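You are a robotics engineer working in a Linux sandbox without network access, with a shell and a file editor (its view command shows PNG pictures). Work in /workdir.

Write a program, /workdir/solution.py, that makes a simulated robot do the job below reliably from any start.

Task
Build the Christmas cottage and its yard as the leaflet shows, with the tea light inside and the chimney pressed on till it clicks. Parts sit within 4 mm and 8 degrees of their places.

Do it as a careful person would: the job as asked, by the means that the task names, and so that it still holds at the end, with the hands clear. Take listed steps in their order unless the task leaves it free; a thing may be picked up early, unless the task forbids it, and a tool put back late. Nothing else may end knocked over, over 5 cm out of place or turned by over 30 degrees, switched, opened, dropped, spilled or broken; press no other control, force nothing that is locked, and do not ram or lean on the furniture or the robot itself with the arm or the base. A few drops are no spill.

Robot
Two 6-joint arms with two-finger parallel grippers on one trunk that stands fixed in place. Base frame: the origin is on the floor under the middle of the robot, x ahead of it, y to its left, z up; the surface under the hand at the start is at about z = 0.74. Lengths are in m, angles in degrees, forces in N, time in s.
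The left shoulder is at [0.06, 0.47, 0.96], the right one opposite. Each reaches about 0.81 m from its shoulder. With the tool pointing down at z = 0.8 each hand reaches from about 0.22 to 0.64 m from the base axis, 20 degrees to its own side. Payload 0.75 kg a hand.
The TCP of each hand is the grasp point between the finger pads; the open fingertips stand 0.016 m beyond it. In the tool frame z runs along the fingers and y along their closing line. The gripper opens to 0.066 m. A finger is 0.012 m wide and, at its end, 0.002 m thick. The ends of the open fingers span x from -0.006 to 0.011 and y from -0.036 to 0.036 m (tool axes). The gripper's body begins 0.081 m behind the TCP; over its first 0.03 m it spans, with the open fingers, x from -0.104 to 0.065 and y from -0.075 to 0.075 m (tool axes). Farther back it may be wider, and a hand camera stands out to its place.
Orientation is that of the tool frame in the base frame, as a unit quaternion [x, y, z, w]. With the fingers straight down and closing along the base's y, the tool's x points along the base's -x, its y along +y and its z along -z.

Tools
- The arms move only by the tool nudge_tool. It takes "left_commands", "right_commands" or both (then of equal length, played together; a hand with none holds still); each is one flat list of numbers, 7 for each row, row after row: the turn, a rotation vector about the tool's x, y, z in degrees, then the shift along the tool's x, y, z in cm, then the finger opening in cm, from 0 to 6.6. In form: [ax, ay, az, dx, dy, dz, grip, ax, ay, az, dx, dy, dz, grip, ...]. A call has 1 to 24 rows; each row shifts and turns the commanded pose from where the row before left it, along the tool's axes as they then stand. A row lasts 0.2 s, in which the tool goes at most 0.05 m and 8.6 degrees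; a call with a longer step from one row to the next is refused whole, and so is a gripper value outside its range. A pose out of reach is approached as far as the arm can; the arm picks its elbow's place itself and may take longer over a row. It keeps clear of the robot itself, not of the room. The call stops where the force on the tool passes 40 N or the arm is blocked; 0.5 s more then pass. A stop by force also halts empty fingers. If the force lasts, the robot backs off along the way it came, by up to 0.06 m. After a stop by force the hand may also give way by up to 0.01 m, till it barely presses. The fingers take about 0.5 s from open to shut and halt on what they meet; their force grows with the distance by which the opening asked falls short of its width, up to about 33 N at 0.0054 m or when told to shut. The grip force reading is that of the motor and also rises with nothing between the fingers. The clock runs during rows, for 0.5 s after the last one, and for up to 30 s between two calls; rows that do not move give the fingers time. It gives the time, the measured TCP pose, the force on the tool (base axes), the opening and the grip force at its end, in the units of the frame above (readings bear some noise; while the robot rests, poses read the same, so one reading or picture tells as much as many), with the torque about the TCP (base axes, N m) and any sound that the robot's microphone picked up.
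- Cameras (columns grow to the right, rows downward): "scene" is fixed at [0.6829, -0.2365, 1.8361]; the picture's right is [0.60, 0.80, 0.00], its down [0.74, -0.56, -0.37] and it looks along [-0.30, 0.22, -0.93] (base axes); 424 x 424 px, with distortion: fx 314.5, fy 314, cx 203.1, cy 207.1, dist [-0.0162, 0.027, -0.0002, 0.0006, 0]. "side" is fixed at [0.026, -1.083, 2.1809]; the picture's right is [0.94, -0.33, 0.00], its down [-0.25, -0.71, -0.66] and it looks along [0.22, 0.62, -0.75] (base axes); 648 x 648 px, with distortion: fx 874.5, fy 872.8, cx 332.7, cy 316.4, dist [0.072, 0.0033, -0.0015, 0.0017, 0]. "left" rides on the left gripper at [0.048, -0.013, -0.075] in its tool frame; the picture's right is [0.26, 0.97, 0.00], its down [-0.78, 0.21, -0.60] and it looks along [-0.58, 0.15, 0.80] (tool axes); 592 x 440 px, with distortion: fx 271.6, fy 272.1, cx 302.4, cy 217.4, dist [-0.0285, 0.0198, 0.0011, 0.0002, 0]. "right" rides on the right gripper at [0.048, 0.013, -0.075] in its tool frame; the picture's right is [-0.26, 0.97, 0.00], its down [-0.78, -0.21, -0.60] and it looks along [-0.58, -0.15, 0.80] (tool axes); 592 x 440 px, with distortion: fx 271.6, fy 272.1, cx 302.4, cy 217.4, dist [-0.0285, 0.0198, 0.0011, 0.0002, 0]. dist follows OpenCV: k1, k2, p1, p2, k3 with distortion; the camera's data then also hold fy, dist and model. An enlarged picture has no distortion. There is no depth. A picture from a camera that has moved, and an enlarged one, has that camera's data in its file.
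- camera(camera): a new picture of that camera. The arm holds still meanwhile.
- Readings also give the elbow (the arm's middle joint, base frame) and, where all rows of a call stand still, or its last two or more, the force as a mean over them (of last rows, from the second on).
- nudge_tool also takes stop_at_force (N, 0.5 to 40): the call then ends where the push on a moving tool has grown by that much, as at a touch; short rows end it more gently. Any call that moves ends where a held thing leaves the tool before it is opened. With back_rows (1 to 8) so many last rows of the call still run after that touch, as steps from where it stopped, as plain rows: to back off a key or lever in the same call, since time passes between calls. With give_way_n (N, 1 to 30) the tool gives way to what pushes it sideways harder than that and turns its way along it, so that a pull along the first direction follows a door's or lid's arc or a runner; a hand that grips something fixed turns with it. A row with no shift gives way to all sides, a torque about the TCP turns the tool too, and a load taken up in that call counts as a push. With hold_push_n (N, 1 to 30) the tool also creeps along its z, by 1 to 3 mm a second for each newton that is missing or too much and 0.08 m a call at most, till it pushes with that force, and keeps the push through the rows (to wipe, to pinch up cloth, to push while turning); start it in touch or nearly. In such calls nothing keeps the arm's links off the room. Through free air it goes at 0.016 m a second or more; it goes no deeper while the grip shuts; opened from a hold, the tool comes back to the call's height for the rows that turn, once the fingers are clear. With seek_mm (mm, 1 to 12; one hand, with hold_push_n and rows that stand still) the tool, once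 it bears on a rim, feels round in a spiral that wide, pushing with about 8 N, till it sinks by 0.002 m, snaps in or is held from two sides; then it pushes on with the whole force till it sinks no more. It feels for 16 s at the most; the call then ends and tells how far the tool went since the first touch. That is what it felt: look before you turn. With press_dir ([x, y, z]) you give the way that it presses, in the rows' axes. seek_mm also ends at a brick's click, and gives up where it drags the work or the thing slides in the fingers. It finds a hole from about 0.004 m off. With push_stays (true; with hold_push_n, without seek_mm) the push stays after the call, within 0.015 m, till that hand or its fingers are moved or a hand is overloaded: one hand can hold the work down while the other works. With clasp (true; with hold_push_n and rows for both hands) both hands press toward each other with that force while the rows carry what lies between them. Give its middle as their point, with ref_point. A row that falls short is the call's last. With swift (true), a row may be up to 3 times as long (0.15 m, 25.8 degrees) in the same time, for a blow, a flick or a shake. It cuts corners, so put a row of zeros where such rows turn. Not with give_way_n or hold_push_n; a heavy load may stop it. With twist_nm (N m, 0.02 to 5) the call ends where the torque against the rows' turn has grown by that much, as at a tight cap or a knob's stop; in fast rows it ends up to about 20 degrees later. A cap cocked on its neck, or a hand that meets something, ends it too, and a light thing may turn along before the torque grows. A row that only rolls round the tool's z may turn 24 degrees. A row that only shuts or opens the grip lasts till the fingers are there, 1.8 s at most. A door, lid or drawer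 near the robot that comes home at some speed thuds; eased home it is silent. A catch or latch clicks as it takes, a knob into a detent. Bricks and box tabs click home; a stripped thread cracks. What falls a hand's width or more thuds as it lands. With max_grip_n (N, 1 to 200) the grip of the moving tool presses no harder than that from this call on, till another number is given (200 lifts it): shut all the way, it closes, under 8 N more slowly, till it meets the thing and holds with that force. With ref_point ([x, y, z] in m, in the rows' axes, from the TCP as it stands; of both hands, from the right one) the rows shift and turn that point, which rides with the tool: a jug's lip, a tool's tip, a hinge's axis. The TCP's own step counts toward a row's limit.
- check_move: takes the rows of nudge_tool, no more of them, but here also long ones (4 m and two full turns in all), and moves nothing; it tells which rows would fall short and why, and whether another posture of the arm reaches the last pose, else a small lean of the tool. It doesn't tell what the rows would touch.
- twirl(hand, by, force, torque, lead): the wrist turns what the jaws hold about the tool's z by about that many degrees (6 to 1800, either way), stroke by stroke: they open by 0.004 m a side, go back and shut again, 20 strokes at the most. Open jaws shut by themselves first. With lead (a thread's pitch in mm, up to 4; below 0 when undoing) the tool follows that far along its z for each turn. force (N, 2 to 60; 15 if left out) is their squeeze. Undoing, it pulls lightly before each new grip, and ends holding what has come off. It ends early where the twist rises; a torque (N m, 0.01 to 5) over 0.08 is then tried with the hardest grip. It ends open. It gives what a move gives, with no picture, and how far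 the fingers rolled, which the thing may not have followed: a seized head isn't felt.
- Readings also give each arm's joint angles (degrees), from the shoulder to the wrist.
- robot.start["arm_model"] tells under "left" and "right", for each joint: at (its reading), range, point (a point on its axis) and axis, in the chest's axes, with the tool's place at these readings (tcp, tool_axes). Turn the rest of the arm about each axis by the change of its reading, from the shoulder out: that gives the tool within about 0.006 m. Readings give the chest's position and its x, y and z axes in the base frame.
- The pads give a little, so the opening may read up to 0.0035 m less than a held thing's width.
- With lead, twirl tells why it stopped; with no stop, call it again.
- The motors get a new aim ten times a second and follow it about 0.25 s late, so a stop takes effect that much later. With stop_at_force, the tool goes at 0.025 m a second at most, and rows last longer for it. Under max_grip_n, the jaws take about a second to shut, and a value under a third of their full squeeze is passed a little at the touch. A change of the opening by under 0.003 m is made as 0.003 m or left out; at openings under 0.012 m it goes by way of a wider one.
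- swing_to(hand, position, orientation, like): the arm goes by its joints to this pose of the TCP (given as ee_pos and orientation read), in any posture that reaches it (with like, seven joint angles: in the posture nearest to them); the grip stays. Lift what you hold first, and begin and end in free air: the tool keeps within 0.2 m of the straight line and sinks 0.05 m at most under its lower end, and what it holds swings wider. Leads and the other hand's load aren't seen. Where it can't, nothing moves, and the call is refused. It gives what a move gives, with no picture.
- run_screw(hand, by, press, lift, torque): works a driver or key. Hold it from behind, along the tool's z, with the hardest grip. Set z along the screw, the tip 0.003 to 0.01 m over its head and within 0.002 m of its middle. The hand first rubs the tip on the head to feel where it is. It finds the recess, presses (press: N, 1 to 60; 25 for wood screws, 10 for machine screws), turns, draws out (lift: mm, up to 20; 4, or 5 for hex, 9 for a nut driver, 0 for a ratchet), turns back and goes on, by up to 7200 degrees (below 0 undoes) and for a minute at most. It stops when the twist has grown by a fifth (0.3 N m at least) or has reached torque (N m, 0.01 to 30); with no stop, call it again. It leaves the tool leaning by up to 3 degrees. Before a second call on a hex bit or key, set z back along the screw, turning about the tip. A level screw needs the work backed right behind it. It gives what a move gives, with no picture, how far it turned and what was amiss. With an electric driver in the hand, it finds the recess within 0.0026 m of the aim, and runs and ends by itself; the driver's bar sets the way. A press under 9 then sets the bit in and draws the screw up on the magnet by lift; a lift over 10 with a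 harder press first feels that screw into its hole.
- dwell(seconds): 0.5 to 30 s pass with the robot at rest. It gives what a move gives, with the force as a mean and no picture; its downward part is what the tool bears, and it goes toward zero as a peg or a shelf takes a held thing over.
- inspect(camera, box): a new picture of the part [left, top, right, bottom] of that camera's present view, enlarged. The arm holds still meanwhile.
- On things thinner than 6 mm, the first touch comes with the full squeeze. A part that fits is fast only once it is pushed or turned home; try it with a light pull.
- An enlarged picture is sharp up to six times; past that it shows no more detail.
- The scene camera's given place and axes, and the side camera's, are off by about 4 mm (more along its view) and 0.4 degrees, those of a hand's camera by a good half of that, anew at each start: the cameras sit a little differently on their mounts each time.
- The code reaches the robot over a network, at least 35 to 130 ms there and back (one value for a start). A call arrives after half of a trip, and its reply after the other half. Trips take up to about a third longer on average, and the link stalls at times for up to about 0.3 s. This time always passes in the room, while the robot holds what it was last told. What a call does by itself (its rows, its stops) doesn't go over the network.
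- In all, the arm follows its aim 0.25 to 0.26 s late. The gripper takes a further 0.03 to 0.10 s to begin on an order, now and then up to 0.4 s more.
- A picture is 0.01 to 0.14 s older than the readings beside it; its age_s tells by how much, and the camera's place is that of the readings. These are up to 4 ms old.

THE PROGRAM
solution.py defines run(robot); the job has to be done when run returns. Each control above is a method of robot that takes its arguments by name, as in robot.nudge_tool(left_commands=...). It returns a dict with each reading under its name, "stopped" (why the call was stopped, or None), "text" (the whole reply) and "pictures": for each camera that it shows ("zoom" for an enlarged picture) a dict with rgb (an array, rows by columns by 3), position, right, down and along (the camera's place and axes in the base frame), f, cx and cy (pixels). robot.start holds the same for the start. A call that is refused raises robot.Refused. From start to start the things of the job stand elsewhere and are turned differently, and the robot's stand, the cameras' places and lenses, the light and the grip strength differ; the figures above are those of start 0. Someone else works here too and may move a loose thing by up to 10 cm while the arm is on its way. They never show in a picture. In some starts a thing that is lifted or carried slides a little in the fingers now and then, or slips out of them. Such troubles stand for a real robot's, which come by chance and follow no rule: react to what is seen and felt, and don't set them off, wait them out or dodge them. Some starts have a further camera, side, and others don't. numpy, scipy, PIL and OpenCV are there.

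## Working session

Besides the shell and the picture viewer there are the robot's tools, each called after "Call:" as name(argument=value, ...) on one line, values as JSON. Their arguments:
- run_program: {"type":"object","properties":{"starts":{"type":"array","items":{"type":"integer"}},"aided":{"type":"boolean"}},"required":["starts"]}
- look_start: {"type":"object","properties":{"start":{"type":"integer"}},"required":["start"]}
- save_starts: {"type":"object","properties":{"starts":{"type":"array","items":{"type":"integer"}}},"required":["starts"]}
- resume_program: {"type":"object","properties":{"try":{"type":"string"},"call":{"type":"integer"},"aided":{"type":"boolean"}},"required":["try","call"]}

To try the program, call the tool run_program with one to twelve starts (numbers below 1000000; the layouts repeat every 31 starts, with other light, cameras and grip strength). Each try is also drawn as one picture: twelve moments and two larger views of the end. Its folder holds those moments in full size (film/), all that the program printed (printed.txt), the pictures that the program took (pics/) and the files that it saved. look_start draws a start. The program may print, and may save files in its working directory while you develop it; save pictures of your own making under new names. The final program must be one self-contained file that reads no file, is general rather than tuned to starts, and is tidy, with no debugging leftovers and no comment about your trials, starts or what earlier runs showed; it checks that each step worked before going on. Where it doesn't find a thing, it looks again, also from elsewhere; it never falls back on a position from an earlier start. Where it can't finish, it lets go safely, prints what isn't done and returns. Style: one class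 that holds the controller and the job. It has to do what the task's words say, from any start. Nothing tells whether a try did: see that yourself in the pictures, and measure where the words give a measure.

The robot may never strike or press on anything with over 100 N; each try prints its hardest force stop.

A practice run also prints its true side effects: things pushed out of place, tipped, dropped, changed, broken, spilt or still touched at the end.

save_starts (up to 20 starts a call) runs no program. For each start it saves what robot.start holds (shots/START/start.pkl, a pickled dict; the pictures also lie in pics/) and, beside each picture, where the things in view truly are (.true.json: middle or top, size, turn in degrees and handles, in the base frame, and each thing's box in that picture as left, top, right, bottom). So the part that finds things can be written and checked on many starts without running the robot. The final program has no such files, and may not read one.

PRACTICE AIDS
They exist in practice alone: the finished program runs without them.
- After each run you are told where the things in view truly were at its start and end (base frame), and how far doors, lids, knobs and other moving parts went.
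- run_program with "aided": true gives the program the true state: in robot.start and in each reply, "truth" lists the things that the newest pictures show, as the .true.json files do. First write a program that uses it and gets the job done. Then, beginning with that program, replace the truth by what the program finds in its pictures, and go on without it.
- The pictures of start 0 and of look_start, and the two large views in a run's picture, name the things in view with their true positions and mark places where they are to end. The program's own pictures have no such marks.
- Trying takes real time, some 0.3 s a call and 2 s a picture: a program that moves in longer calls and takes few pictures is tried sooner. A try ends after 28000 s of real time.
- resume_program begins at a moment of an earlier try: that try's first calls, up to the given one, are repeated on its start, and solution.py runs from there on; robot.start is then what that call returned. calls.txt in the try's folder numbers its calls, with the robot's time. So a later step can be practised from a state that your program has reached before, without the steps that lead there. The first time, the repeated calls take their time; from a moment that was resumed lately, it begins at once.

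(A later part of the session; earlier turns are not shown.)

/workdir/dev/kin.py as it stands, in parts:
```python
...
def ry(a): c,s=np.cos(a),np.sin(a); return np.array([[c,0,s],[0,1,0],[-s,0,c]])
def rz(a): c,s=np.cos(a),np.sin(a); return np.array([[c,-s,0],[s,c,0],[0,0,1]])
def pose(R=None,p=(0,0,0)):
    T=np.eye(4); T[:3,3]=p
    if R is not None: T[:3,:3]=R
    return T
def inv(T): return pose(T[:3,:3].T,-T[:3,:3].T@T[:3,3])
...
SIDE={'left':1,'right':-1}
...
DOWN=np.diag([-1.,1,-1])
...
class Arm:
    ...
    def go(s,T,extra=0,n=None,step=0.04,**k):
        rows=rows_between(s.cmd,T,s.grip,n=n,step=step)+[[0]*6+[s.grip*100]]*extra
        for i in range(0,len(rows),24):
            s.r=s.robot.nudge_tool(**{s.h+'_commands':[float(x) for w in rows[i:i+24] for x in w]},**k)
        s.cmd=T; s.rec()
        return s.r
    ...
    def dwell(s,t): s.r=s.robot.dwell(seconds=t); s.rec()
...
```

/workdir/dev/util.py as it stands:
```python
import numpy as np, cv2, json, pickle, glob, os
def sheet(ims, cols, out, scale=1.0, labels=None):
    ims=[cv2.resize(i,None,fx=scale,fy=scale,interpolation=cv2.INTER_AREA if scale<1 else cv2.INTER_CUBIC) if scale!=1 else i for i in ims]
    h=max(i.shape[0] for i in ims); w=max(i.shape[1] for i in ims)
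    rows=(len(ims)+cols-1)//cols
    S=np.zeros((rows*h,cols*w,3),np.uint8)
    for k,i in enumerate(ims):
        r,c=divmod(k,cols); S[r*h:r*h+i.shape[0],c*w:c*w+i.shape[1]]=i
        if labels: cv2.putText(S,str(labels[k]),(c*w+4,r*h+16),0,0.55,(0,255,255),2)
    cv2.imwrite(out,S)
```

View /workdir/v/a.png

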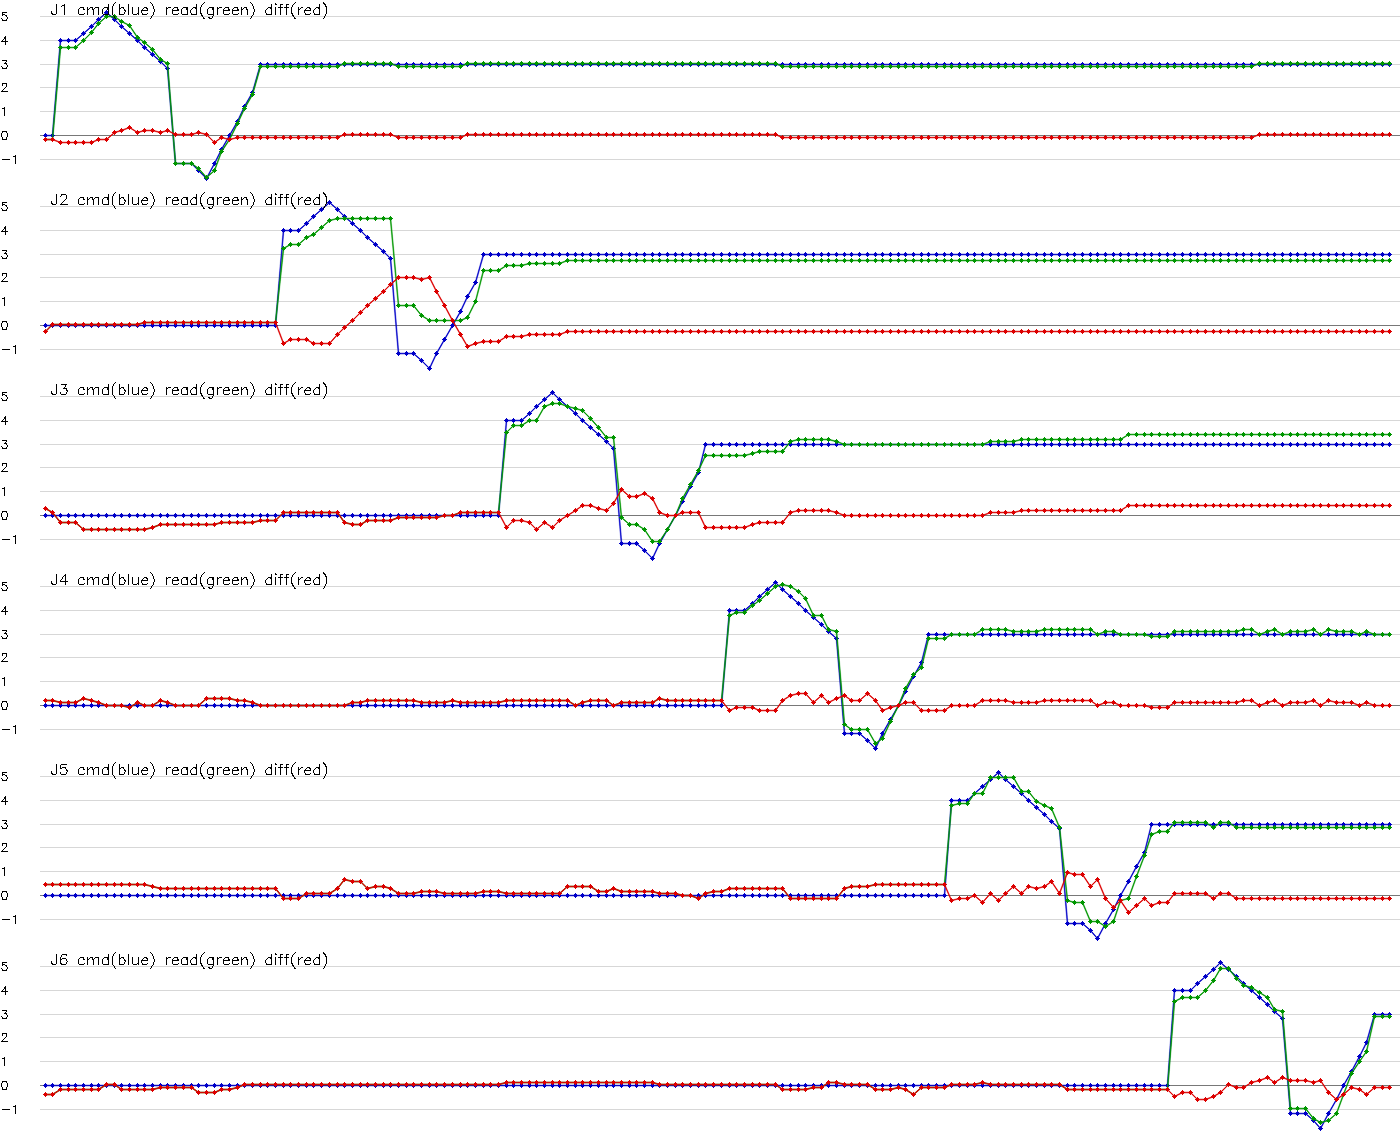

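```bash
cd /workdir
cat > dev/exp3.py <<'E'
def look_pose(h,target,dist,az,el):
    # camera of hand h at dist from target, looking along azimuth az, el below the horizon; tool y kept level
    tilt=np.radians(90-el-36.7)
    R=rz(np.radians(az))@ry(-tilt)@DOWN
    d=rz(np.radians(az))@[np.cos(np.radians(el)),0,-np.sin(np.radians(el))]
    c=np.array(target)-dist*d
    return pose(R,c-R@[0.048,-0.013*SIDE[h],-0.075])
def run(robot):
    L=Arm(robot,'left'); R=Arm(robot,'right'); log=[]
    def snap(a,boxes=()):
        a.dwell(0.5)
        p=robot.camera(camera=a.h); log.append((a.h,a.log[-1],p['pictures'][a.h],[robot.inspect(camera=a.h,box=b)['pictures']['zoom'] for b in boxes]))
    L.go(pose(rz(1.2)@DOWN,[0.2,0.68,1.05])); R.go(pose(rz(-1.2)@DOWN,[0.2,-0.68,1.05]))
    Z=[]
    def proj(p,X):
        d=np.array(X)-p['position']; return p['cx']+p['f']*d@p['right']/(d@p['along']),p['cy']+p['f']*d@p['down']/(d@p['along'])
    for cam,pts,w in (('scene',[(0.517,0.042,0.76),(0.45,0.35,0.78),(0.45,-0.3,0.76)],62),('side',[(0.48,0.0,0.76),(0.48,0.1,0.76),(0.56,0.0,0.76),(0.56,0.1,0.76),(0.365,0.34,0.79),(0.43,0.35,0.79),(0.5,0.46,0.81),(0.57,0.3,0.79),(0.59,-0.21,0.79),(0.45,-0.24,0.79),(0.38,-0.36,0.77),(0.3,-0.4,0.77),(0.337,-0.191,0.776),(0.55,-0.35,0.76)],54)):
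        for X in pts:
            u,v=proj(robot.start['pictures'][cam],X); u=int(u);v=int(v)
            Z.append((cam,robot.inspect(camera=cam,box=[u-w,v-w,u+w,v+w])['pictures']['zoom']))
    B=[[196,40,396,190]]
    for p,yaw,t in (((0.45,0.10,0.95),0,0),((0.50,0.12,0.88),-30,-10),((0.47,0.14,0.85),-60,0),((0.42,0.06,0.86),20,0)):
        L.go(pose(rz(np.radians(yaw))@ry(np.radians(t))@DOWN,p)); snap(L,B)
    L.go(pose(DOWN,[0.4,0.15,0.95]))
    for p,yaw,t in (((0.40,0.34,0.93),10,0),((0.36,0.34,0.88),10,10),((0.33,0.34,0.88),10,-15),((0.47,0.42,0.93),10,-10),((0.55,0.30,0.9),10,0),((0.56,0.36,0.9),-80,0)):
        L.go(pose(rz(np.radians(yaw))@ry(np.radians(t))@DOWN,p)); snap(L,B)
    L.go(pose(rz(1.2)@DOWN,[0.2,0.68,1.05]))
    for p,yaw,t in (((0.42,-0.3,1.0),0,0),((0.45,-0.25,0.9),0,0),((0.36,-0.36,0.85),0,-10),((0.30,-0.36,0.88),0,10),((0.53,-0.22,0.92),0,-10)):
        R.go(pose(rz(np.radians(yaw))@ry(np.radians(t))@DOWN,p)); snap(R,B)
    pickle.dump((Z,log),open('log.pkl','wb'))
E
cat dev/kin.py dev/exp3.py > solution.py
```

```text
(no output)
```

Call:
run_program(starts=[0], aided=true)

```text
start 0: the program ran to its end; ended at 60 s after 81 calls; force stops 1, the hardest at 60 N; side effects: none; picture: runs/005_start0/film.png
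truly, at the start (base frame, m): snowy yard base middle [0.517, 0.042, 0.752], turned 83.0 degrees; grooved corner post middle [0.345, 0.439, 0.785], turned -78.0 degrees; grooved corner post middle [0.359, 0.375, 0.785], turned -78.0 degrees; grooved corner post middle [0.372, 0.31, 0.785], turned -78.0 degrees; grooved corner post middle [0.386, 0.246, 0.785], turned -78.0 degrees; door wall middle [0.411, 0.417, 0.793], turned -78.0 degrees; window wall middle [0.438, 0.29, 0.793], turned -78.0 degrees; gable wall middle [0.466, 0.449, 0.812], turned -78.0 degrees; gable wall middle [0.539, 0.465, 0.812], turned -78.0 degrees; battery tea light middle [0.337, -0.191, 0.776], turned 23.0 degrees; cottage roof middle [0.572, 0.305, 0.794], turned 96.0 degrees; picket fence middle [0.353, -0.359, 0.77], turned -94.0 degrees; picket fence middle [0.408, -0.362, 0.77], turned -94.0 degrees; green brush tree middle [0.564, -0.208, 0.804], turned -94.0 degrees; pink brush tree middle [0.621, -0.221, 0.78], turned 84.0 degrees; red brush tree middle [0.328, -0.433, 0.788], turned 95.0 degrees
truly, at the end (base frame, m): snowy yard base middle [0.517, 0.042, 0.752], turned 83.0 degrees; grooved corner post middle [0.345, 0.439, 0.785], turned -78.0 degrees; grooved corner post middle [0.359, 0.375, 0.785], turned -78.0 degrees; grooved corner post middle [0.372, 0.31, 0.785], turned -78.0 degrees; grooved corner post middle [0.386, 0.246, 0.785], turned -78.0 degrees; door wall middle [0.411, 0.417, 0.793], turned -78.0 degrees; window wall middle [0.438, 0.29, 0.793], turned -78.0 degrees; gable wall middle [0.466, 0.449, 0.812], turned -78.0 degrees; gable wall middle [0.539, 0.465, 0.812], turned -78.0 degrees; battery tea light middle [0.337, -0.191, 0.776], turned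 23.0 degrees; cottage roof middle [0.572, 0.305, 0.794], turned 96.0 degrees; picket fence middle [0.353, -0.359, 0.77], turned -94.0 degrees; picket fence middle [0.408, -0.362, 0.77], turned -94.0 degrees; green brush tree middle [0.564, -0.208, 0.804], turned -94.0 degrees; pink brush tree middle [0.621, -0.221, 0.78], turned 84.0 degrees; red brush tree middle [0.328, -0.433, 0.788], turned 95.0 degrees
```

```bash
cd /workdir; python3 -c "
import sys; sys.path.insert(0,'dev')
from util import *
Z,log=pickle.load(open('runs/005_start0/log.pkl','rb'))
sheet([l[2]['rgb'][...,::-1] for l in log],3,'v/a.png',labels=range(20))
sheet([z[1]['rgb'][...,::-1] for z in Z[7:13]],3,'v/b.png',labels=range(7,20))
"
```

```text
(no output)
```

View /workdir/v/a.png

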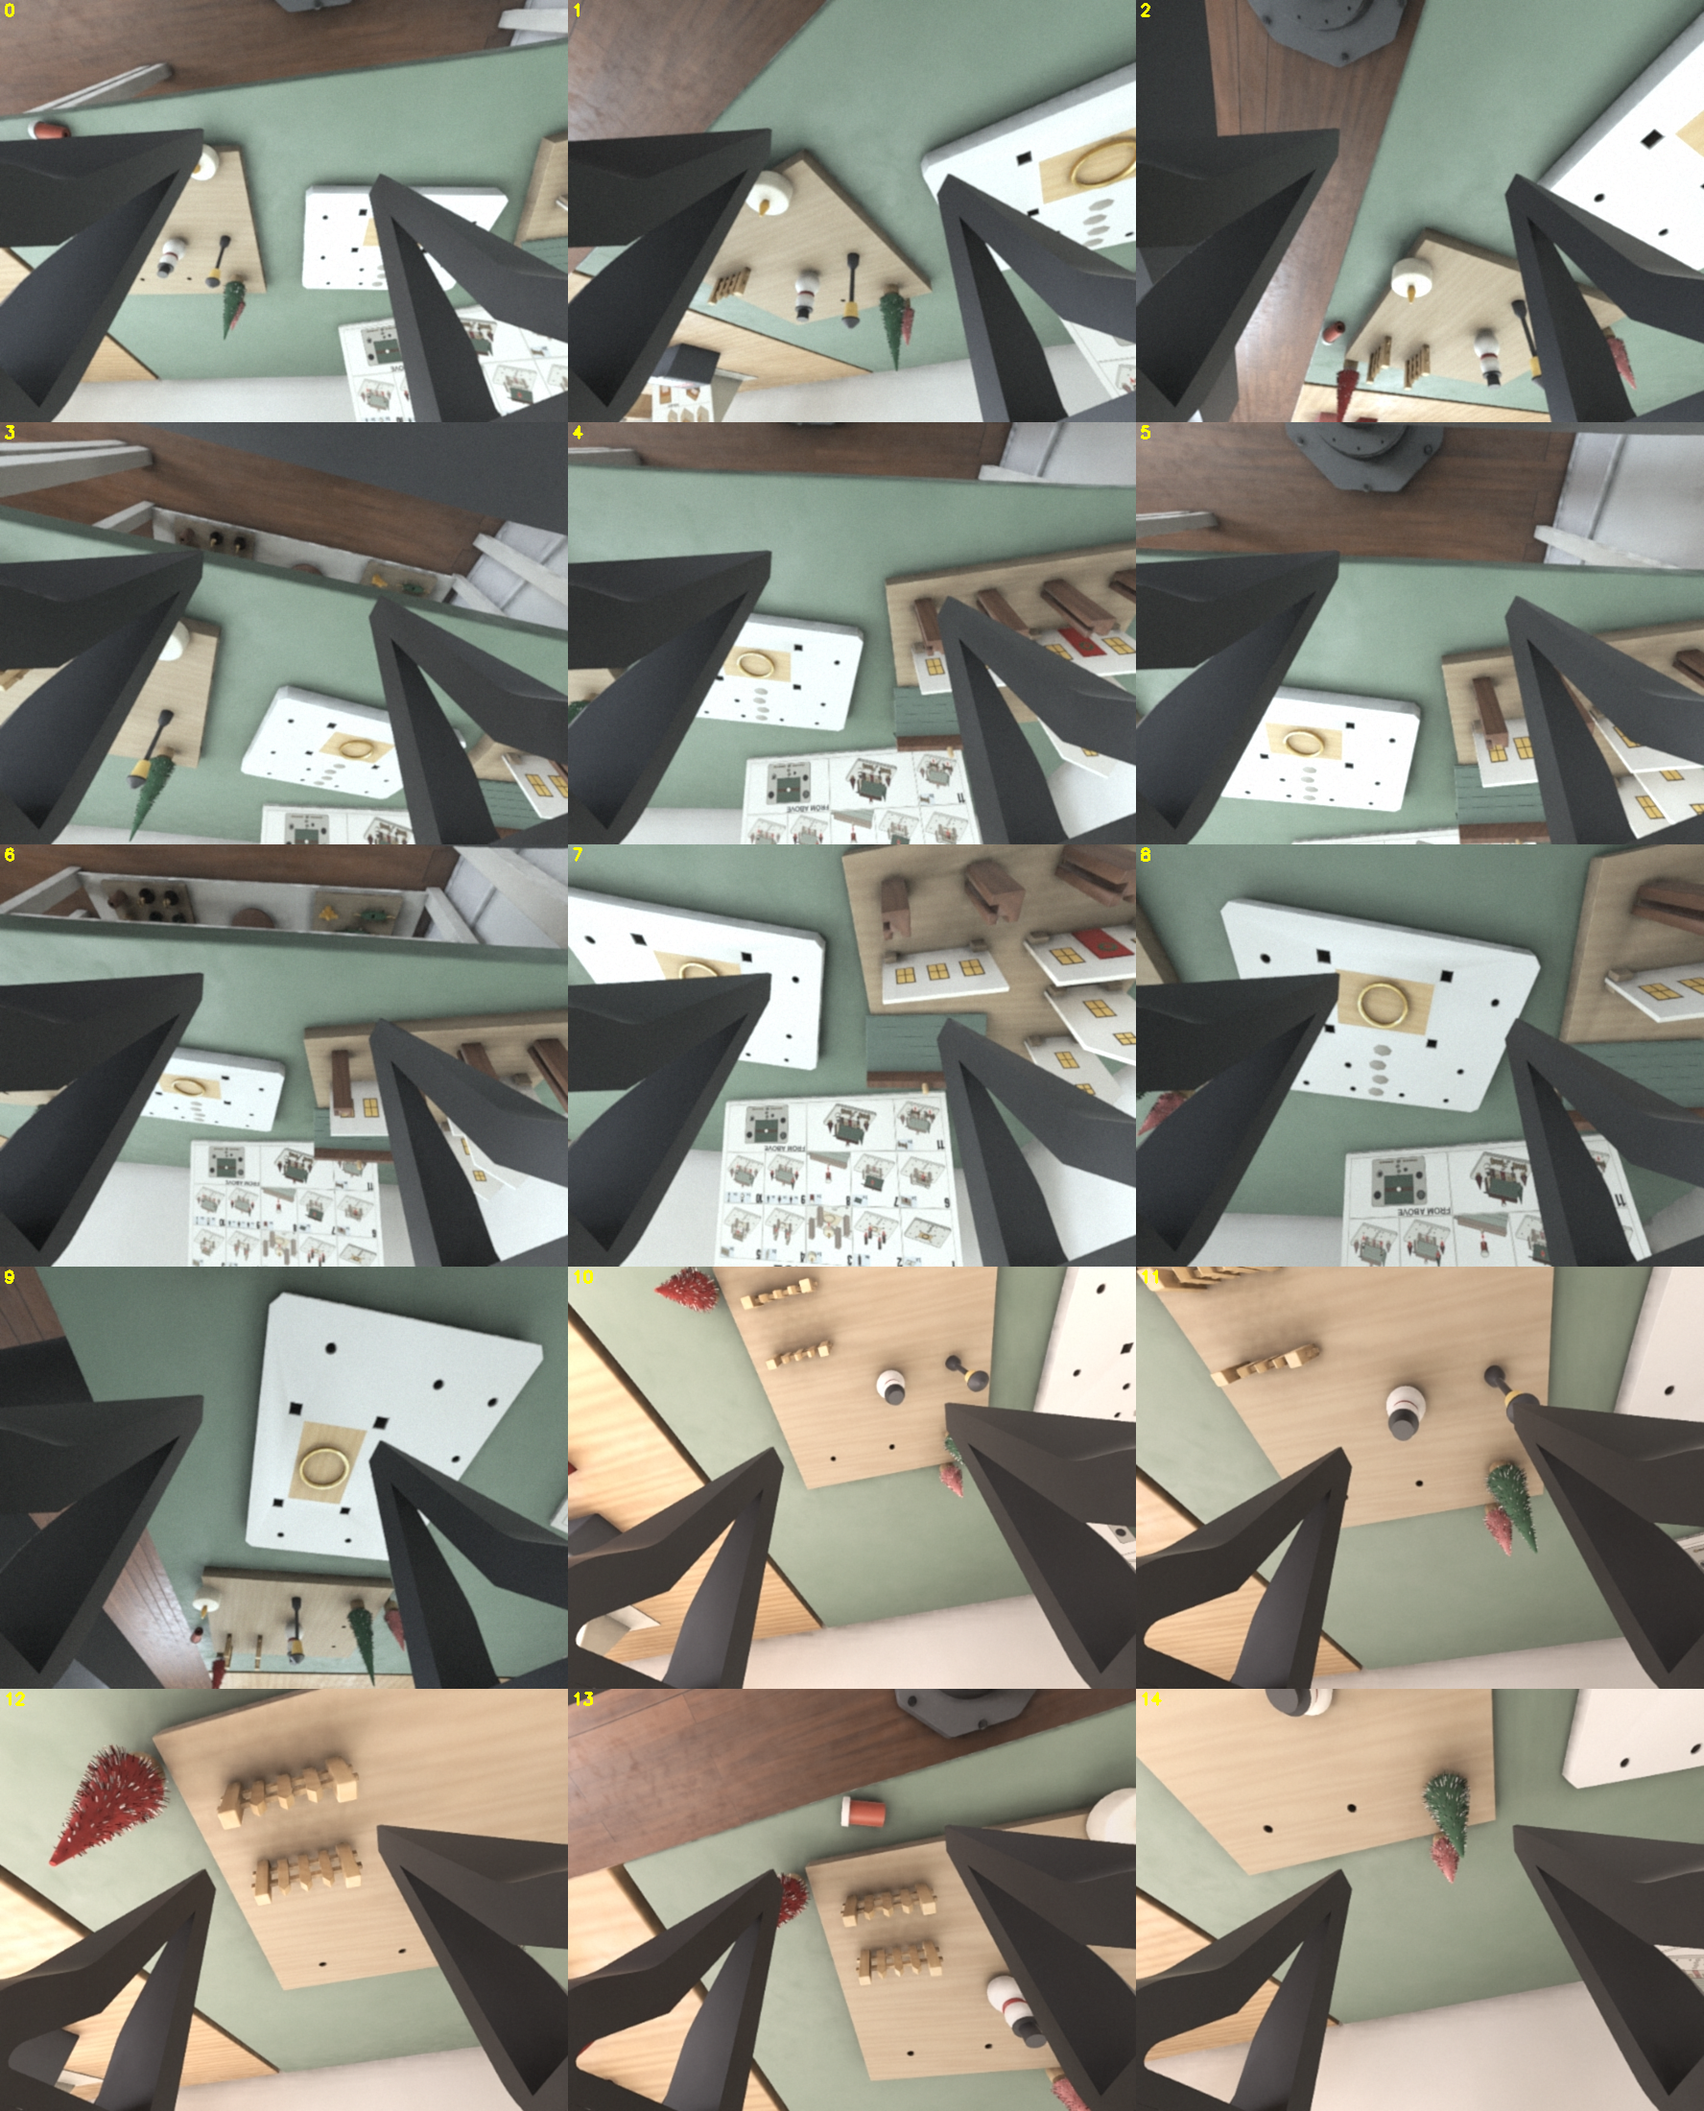

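View /workdir/v/b.png

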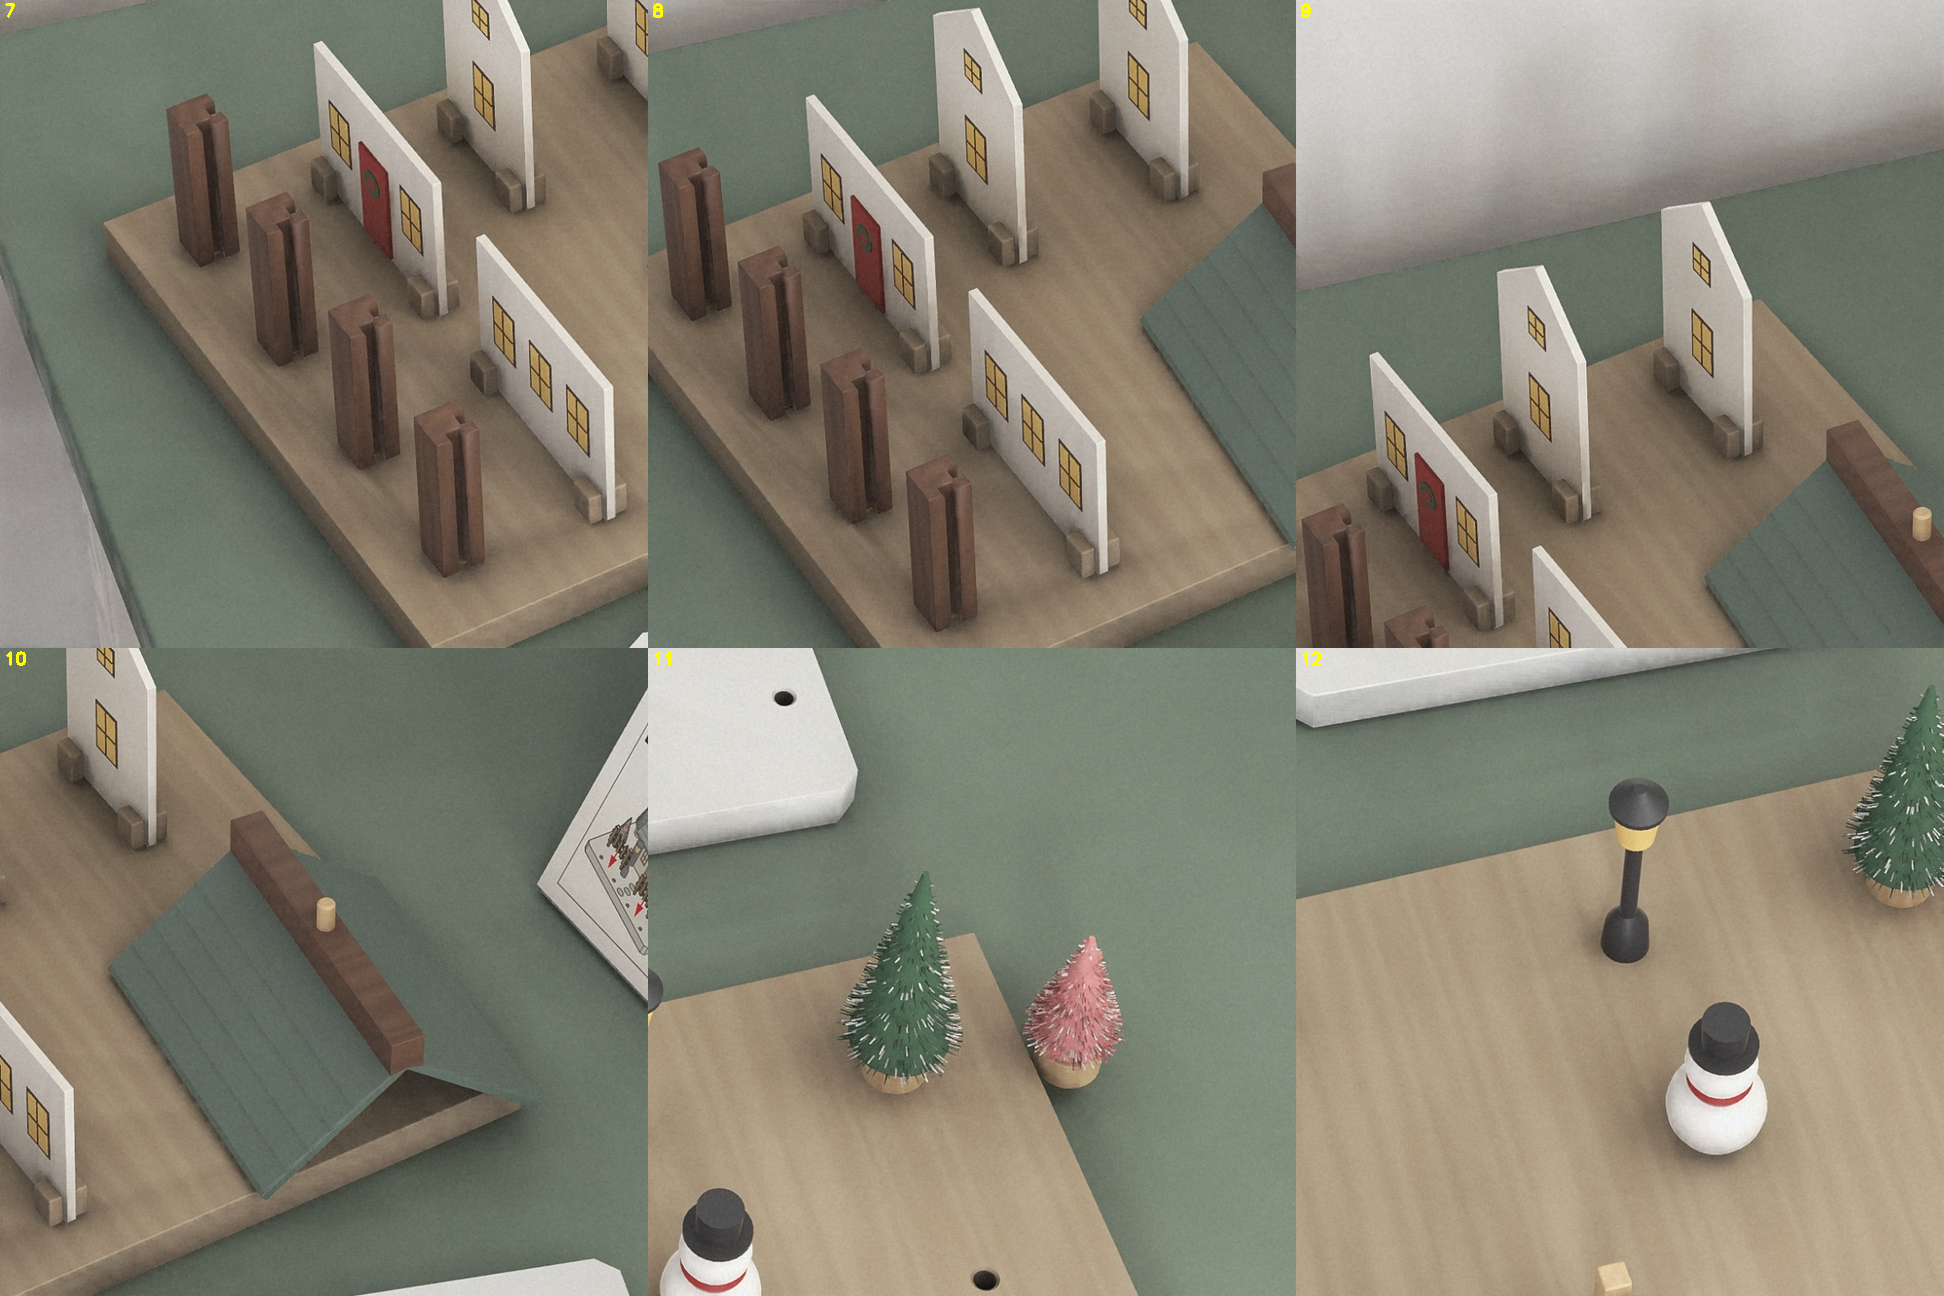

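```bash
cd /workdir; head -4 runs/005_start0/calls.txt; python3 -c "
import sys; sys.path.insert(0,'dev')
from util import *
np.set_printoptions(precision=3,suppress=True)
Z,log=pickle.load(open('runs/005_start0/log.pkl','rb'))
for l in log[::3]: print(l[0],l[1][0][:3,3],l[1][1][l[0]+'_ee_pos'])
im=cv2.imread('runs/005_start0/film.png'); print(im.shape)
import glob
sheet([cv2.imread(f) for f in sorted(glob.glob('runs/005_start0/film/*'))[:3]],3,'v/a.png',scale=0.8)
"
```

```text
1 2.9 s nudge_tool
2 6.6 s nudge_tool
3 6.7 s inspect
4 6.7 s inspect
left [0.45 0.1  0.95] [0.2594, -0.0667, 0.964]
left [0.42 0.06 0.86] [0.218, -0.0946, 0.8728]
left [0.33 0.34 0.88] [0.2217, 0.199, 0.8845]
left [0.56 0.36 0.9 ] [0.4465, 0.1429, 0.894]
right [ 0.36 -0.36  0.85] [0.3591, -0.3592, 0.8448]
(1000, 1280, 3)
```

View /workdir/v/a.png

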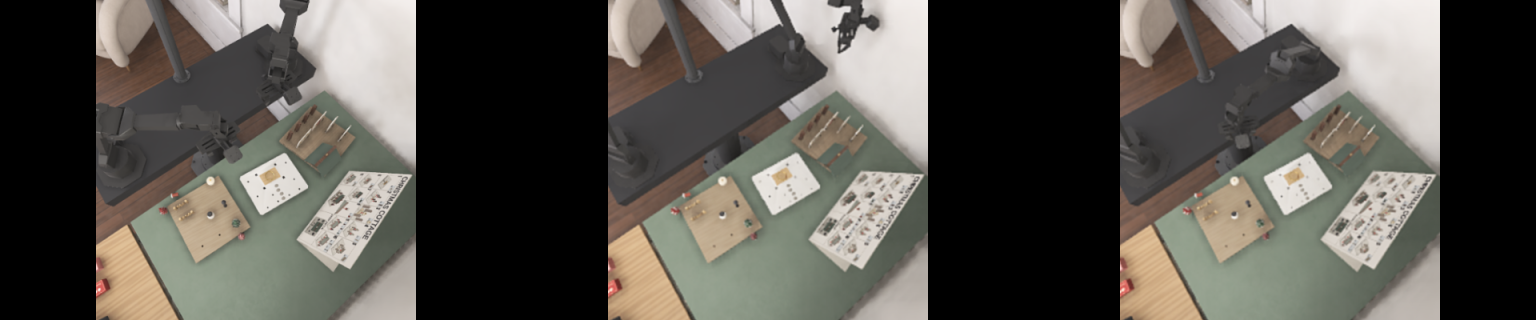

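```bash
cd /workdir
cat > dev/cam.py <<'E'
import numpy as np, cv2
from kin import *
def campose(p): 
    R=np.array([p['right'],p['down'],p['along']]).T; u,_,v=np.linalg.svd(R); return pose(u@v,p['position'])
def proj(p,X,C=None):
    C=campose(p) if C is None else C
    c=(np.asarray(X,float)-C[:3,3])@C[:3,:3]; x=c[...,0]/c[...,2]; y=c[...,1]/c[...,2]
    if 'dist' in p:
        k1,k2,p1,p2,k3=p['dist']; r=x*x+y*y; g=1+r*(k1+r*(k2+r*k3))
        x,y=x*g+2*p1*x*y+p2*(r+2*x*x),y*g+p1*(r+2*y*y)+2*p2*x*y
    return np.stack([p['cx']+p['f']*x,p['cy']+p.get('fy',p['f'])*y],-1)
def ortho(p,T,w,h,res,C=None):
    "picture of plane z=0 of frame T, x right, y up"
    xs=np.arange(-w/2,w/2,res); ys=-np.arange(-h/2,h/2,res)
    X=np.stack([*np.meshgrid(xs,ys),np.zeros((len(ys),len(xs)))],-1)@T[:3,:3].T+T[:3,3]
    m=proj(p,X,C).astype(np.float32)
    return cv2.remap(np.ascontiguousarray(p['rgb'][...,::-1]),m[...,0],m[...,1],cv2.INTER_CUBIC)
def grid(im,w,h,res,step=0.01):
    im=im.copy(); o=im.copy()
    for x in np.arange(-int(w/2/step),int(w/2/step)+1):
        u=int(round((x*step+w/2)/res)); cv2.line(o,(u,0),(u,im.shape[0]),(255,0,0),1); cv2.putText(im,str(int(round(x*step*1000))),(u+1,10),0,0.35,(0,255,255));cv2.putText(o,str(int(round(x*step*1000))),(u+1,10),0,0.35,(0,255,255))
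    for y in np.arange(-int(h/2/step),int(h/2/step)+1):
        v=int(round((h/2-y*step)/res)); cv2.line(o,(0,v),(im.shape[1],v),(255,0,0),1); cv2.putText(im,str(int(round(y*step*1000))),(1,v-1),0,0.35,(0,255,255));cv2.putText(o,str(int(round(y*step*1000))),(1,v-1),0,0.35,(0,255,255))
    return cv2.addWeighted(im,0.7,o,0.3,0)
E
cat > dev/m1.py <<'E'
import sys; sys.path.insert(0,'dev')
from cam import *
np.set_printoptions(precision=2,suppress=True,linewidth=200)
Z,log=pickle.load(open('runs/005_start0/log.pkl','rb'))
T=pose(rz(np.radians(83)),[0.517,0.042,0.758])
w,h,res=0.30,0.24,0.0002
ims=[ortho(Z[i][1],T,w,h,res) for i in (3,4,5,6)]
out=ims[0].copy()
for i in ims[1:]:
    m=cv2.erode((out.sum(2)>0).astype(np.uint8),np.ones((9,9)))==0; out[m]=i[m]
cv2.imwrite('v/a.png',grid(out,w,h,res))
for im in (out,ortho(Z[0][1],T,w,h,res)):
    g=cv2.cvtColor(im,cv2.COLOR_BGR2GRAY)
    n,lab,st,c=cv2.connectedComponentsWithStats((g<110).astype(np.uint8))
    for s,cc in zip(st,c):
        if 500<s[4]<6000: print(np.array([cc[0]*res-w/2,h/2-cc[1]*res])*1000,s[2:4]*res*1000)
    print()
E
python3 dev/m1.py
```

```text
[-59.25  75.4 ] [10.2 10.2]
[46.63 75.23] [10.2 10.2]
[-109.26   65.48] [7.2 7.6]
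[96.55 58.15] [7.  7.6]
[-4.45 19.29] [18.8  4.8]
[-59.45   1.46] [10.2 10.4]
[46.46  1.3 ] [10.2 10.4]
[-106.47  -16.44] [7.2 7.4]
[ 85.33 -31.72] [7.2 7.6]
[-41.6 -44.5] [7.4 7.6]
[-92.65 -82.39] [6.6 6.8]
[-36.71 -82.51] [6.6 6.8]
[ 23.23 -82.59] [6.6 7. ]
[ 79.2  -82.66] [6.6 7. ]

[-59.48  79.05] [10.2 10.2]
[46.73 79.09] [10.2 10. ]
[-109.46   69.38] [7.4 7.6]
[96.53 62.08] [7.4 7.6]
[-59.41   5.07] [ 9.8 10. ]
[46.45  4.95] [10.2 10. ]
[-106.46  -12.91] [7.6 7.2]
[ 85.53 -28.12] [7.6 7.8]
[-41.52 -40.99] [7.8 7.4]
[-92.71 -79.05] [6.8 7. ]
[-36.65 -79.05] [6.8 6.8]
[ 23.33 -79.09] [6.6 7.2]
[ 79.22 -79.03] [6.8 6.6]
[145.35 -95.4 ] [10.2  5.6]
```

View /workdir/v/a.png

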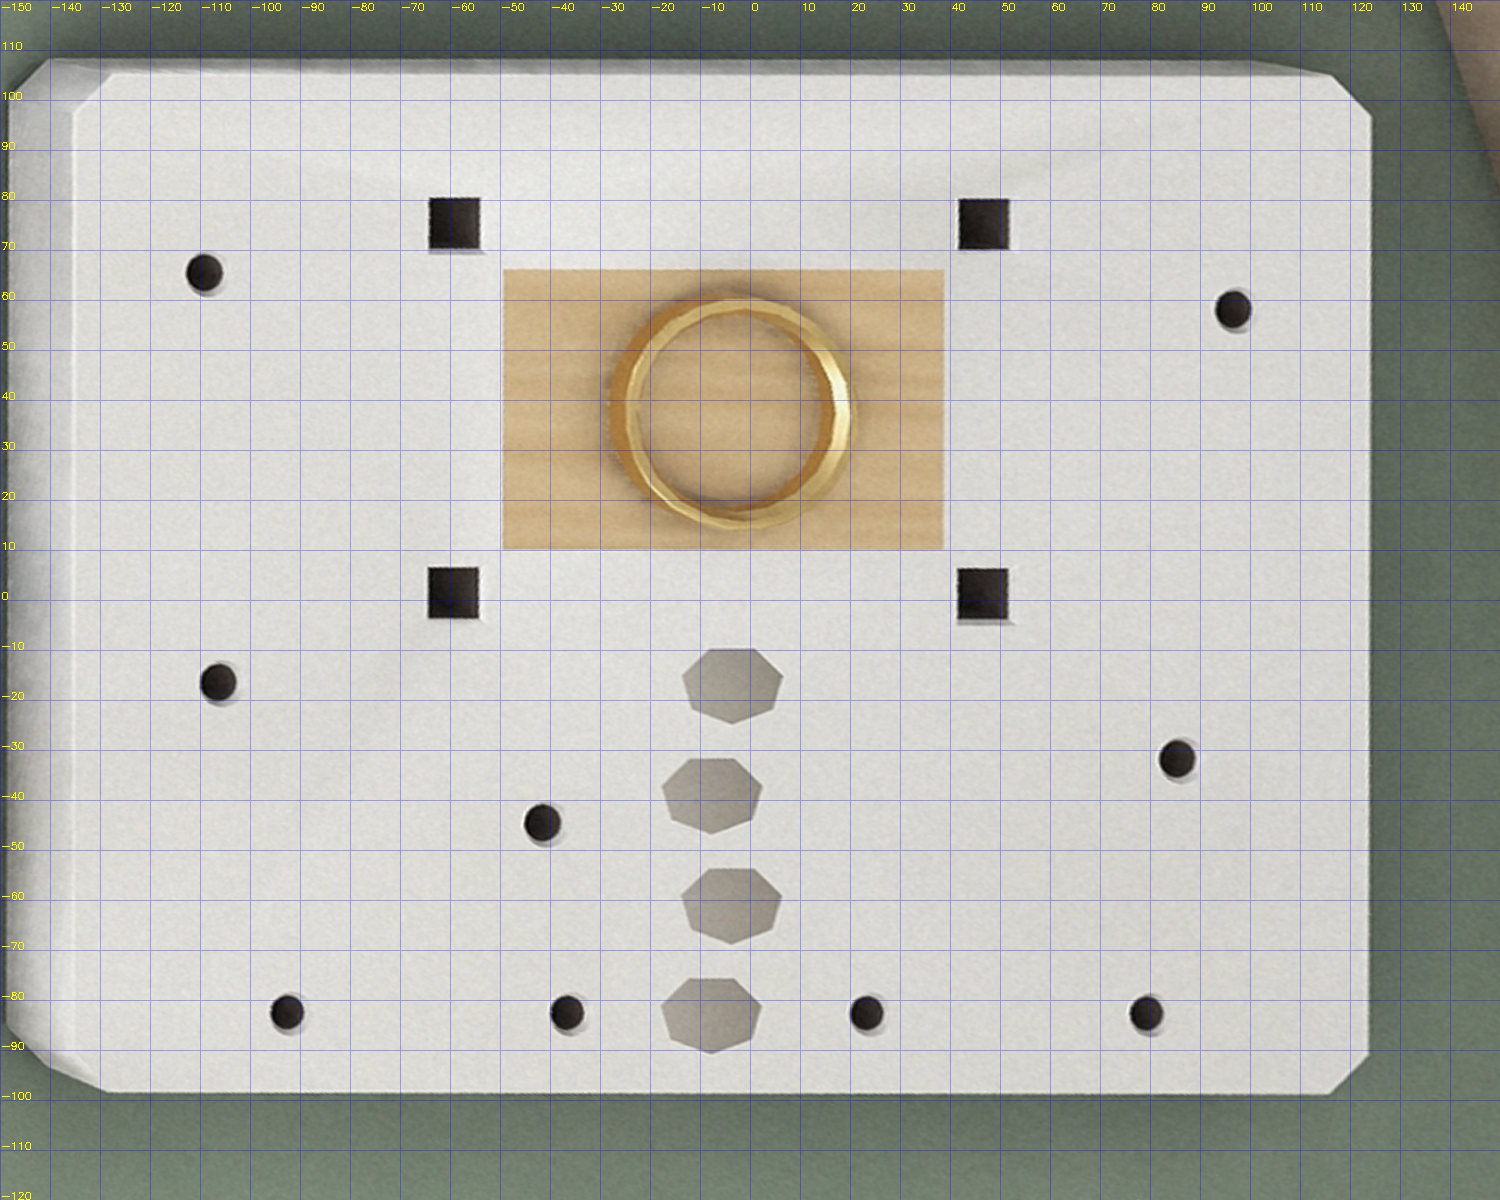

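```bash
cd /workdir
cat > dev/m2.py <<'E'
import sys; sys.path.insert(0,'dev')
from cam import *
from util import sheet
Z,log=pickle.load(open('runs/005_start0/log.pkl','rb'))
w,h,res=0.36,0.36,0.0004
a=grid(ortho(Z[1][1],pose(rz(np.radians(-78)),[0.46,0.36,0.758]),w,h,res),w,h,res,0.02)
b=grid(ortho(Z[2][1],pose(rz(np.radians(-94)),[0.46,-0.30,0.758]),w,h,res),w,h,res,0.02)
sheet([a,b],2,'v/a.png')
import json,glob
for s in range(16):
    T={}
    for f in glob.glob(f'shots/{s}/pics/*.true.json'):
        for t in json.load(open(f))['things']: T[(t['name'],tuple(t['centre']))]=t
    T=list(T.values()); d=[t for t in T if t['name']=='door wall'][0]
    Ti=inv(pose(rz(np.radians(d['yaw'])),d['centre']))
    f=lambda t:'%s(%d,%d,%d)'%(t['name'][:2],*np.round(1000*(Ti[:3,:3]@t['centre']+Ti[:3,3]))[:2],(t['yaw']-d['yaw']+180)%360-180)
    b=T[0]
    print(s,'base',b['centre'][:2],b['yaw'],'rack',d['centre'][:2],d['yaw'],' '.join(f(t) for t in T if t['name'][:2] in (('gr','wi','ga','co') if s<2 else ('co',)) and 'tree' not in t['name']),len(T))
    print('     ',' '.join('%s(%.3f,%.3f,z%d,y%d,t%d)'%(t['name'][:4],*t['centre'][:2],1000*t['foot_top_z'][0],t['yaw'],t['tilt']) for t in T if t['name'][:4] in ('batt','gree','pink','red ','pick')))
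E
python3 dev/m2.py
```

```text
0 base [0.517, 0.042] 83.0 rack [0.411, 0.417] -78.0 gr(-35,-60,0) gr(30,-60,0) gr(97,-60,0) gr(162,-60,0) wi(130,0,0) ga(-20,60,0) ga(-20,135,0) co(143,134,174) 16
      batt(0.337,-0.191,z758,y23,t0) pick(0.353,-0.359,z746,y-94,t0) pick(0.408,-0.362,z746,y-94,t0) gree(0.564,-0.208,z746,y-94,t0) pink(0.621,-0.221,z740,y84,t0) red (0.328,-0.433,z740,y95,t0)
1 base [0.471, 0.074] -87.0 rack [0.361, 0.456] -83.0 gr(-35,-60,0) gr(32,-59,0) gr(97,-59,0) gr(164,-59,0) wi(130,1,0) ga(-20,60,0) ga(-21,135,0) co(155,112,0) 16
      batt(0.362,-0.214,z758,y61,t0) pick(0.315,-0.315,z746,y-90,t0) pick(0.370,-0.315,z746,y-90,t0) gree(0.676,-0.337,z718,y-133,t102) pink(0.644,-0.255,z723,y-33,t106) red (0.496,-0.387,z740,y-89,t0)
2 base [0.502, 0.036] -98.0 rack [0.43, 0.419] -92.0 co(122,146,79) 16
      batt(0.387,-0.227,z758,y-94,t0) pick(0.332,-0.347,z746,y-93,t0) pick(0.387,-0.351,z746,y-93,t0) gree(0.541,-0.194,z746,y-93,t0) pink(0.383,-0.439,z740,y-83,t0) red (0.593,-0.293,z740,y102,t0)
3 base [0.431, 0.007] -174.0 rack [0.431, 0.367] -86.0 co(133,119,-126) 16
      batt(0.311,-0.218,z734,y53,t42) pick(0.365,-0.365,z746,y-90,t0) pick(0.420,-0.365,z746,y-90,t0) gree(0.565,-0.200,z746,y-90,t0) pink(0.700,-0.335,z723,y89,t106) red (0.577,-0.437,z740,y-56,t0)
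4 base [0.48, 0.028] -11.0 rack [0.416, 0.382] -85.0 co(118,133,70) 16
      batt(0.303,-0.303,z739,y-4,t37) pick(0.360,-0.380,z746,y-89,t0) pick(0.415,-0.379,z746,y-89,t0) gree(0.614,-0.267,z740,y10,t0) pink(0.558,-0.296,z746,y-89,t0) red (0.584,-0.552,z720,y-55,t104)
5 base [0.519, 0.016] -91.0 rack [0.421, 0.412] -95.0 co(129,143,21) 16
      batt(0.286,-0.382,z732,y100,t90) pick(0.358,-0.378,z746,y-91,t0) pick(0.413,-0.379,z746,y-91,t0) gree(0.587,-0.121,z721,y110,t56) pink(0.559,-0.301,z746,y-91,t0) red (0.618,-0.312,z740,y-166,t0)
6 base [0.508, -0.007] 13.0 rack [0.441, 0.399] -108.0 co(155,112,104) 16
      batt(0.508,-0.377,z758,y-93,t0) pick(0.401,-0.386,z746,y-84,t0) pick(0.456,-0.380,z746,y-84,t0) gree(0.584,-0.201,z746,y-84,t0) pink(0.592,-0.286,z746,y-84,t0) red (0.608,-0.439,z740,y41,t0)
7 base [0.52, 0.02] -95.0 rack [0.426, 0.421] -98.0 co(134,162,81) 16
      batt(0.357,-0.242,z758,y57,t0) pick(0.337,-0.365,z746,y-96,t0) pick(0.392,-0.370,z746,y-96,t0) gree(0.612,-0.201,z740,y-121,t0) pink(0.544,-0.305,z746,y-96,t0) red (0.536,-0.389,z746,y-96,t0)
8 base [0.426, 0.128] -159.0 rack [0.364, 0.523] -95.0 co(149,132,3) 16
      batt(0.249,-0.327,z726,y-101,t135) pick(0.343,-0.284,z746,y-84,t0) pick(0.398,-0.278,z746,y-84,t0) gree(0.525,-0.098,z746,y-84,t0) pink(0.534,-0.183,z746,y-84,t0) red (0.560,-0.409,z720,y-117,t104)
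9 base [0.455, 0.028] -171.0 rack [0.406, 0.425] -94.0 co(125,138,127) 16
      batt(0.518,-0.131,z738,y6,t40) pick(0.369,-0.359,z746,y-90,t0) pick(0.424,-0.359,z746,y-90,t0) gree(0.604,-0.514,z718,y-177,t102) pink(0.570,-0.281,z746,y-90,t0) red (0.569,-0.366,z746,y-90,t0)
10 base [0.457, -0.024] -1.0 rack [0.415, 0.411] -93.0 co(136,128,-44) 16
      batt(0.634,-0.295,z732,y-93,t90) pick(0.354,-0.361,z746,y-91,t0) pick(0.409,-0.362,z746,y-91,t0) gree(0.612,-0.200,z740,y145,t0) pink(0.496,-0.513,z719,y177,t106) red (0.554,-0.368,z746,y-91,t0)
11 base [0.485, 0.11] 83.0 rack [0.476, 0.488] -88.0 co(138,97,159) 16
      batt(0.596,-0.133,z758,y-166,t0) pick(0.405,-0.259,z746,y-94,t0) pick(0.460,-0.262,z746,y-94,t0) gree(0.668,-0.193,z740,y-16,t0) pink(0.541,-0.419,z719,y-13,t106) red (0.604,-0.277,z746,y-94,t0)
12 base [0.548, 0.099] -95.0 rack [0.456, 0.458] -91.0 co(117,110,0) 16
      batt(0.611,-0.206,z758,y141,t0) pick(0.398,-0.299,z746,y-90,t0) pick(0.453,-0.298,z746,y-90,t0) gree(0.597,-0.132,z746,y-90,t0) pink(0.379,-0.456,z719,y30,t106) red (0.741,-0.310,z723,y5,t104)
13 base [0.468, 0.043] -79.0 rack [0.429, 0.42] -91.0 co(122,130,93) 16
      batt(0.543,-0.254,z758,y-171,t0) pick(0.359,-0.354,z746,y-91,t0) pick(0.414,-0.355,z746,y-91,t0) gree(0.562,-0.194,z746,y-91,t0) pink(0.621,-0.263,z740,y-171,t0) red (0.459,-0.429,z740,y-14,t0)
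14 base [0.461, 0.028] 87.0 rack [0.401, 0.379] -90.0 co(116,111,0) 16
      batt(0.308,-0.264,z735,y-43,t39) pick(0.357,-0.351,z746,y-94,t0) pick(0.412,-0.355,z746,y-94,t0) gree(0.526,-0.108,z725,y-109,t46) pink(0.688,-0.320,z723,y-91,t106) red (0.593,-0.438,z740,y12,t0)
15 base [0.49, 0.115] -90.0 rack [0.422, 0.511] -103.0 co(99,155,-180) 16
      batt(0.361,-0.112,z758,y124,t0) pick(0.358,-0.244,z746,y-93,t0) pick(0.413,-0.247,z746,y-93,t0) gree(0.623,-0.151,z740,y31,t0) pink(0.562,-0.174,z746,y-93,t0) red (0.559,-0.326,z740,y152,t0)
```

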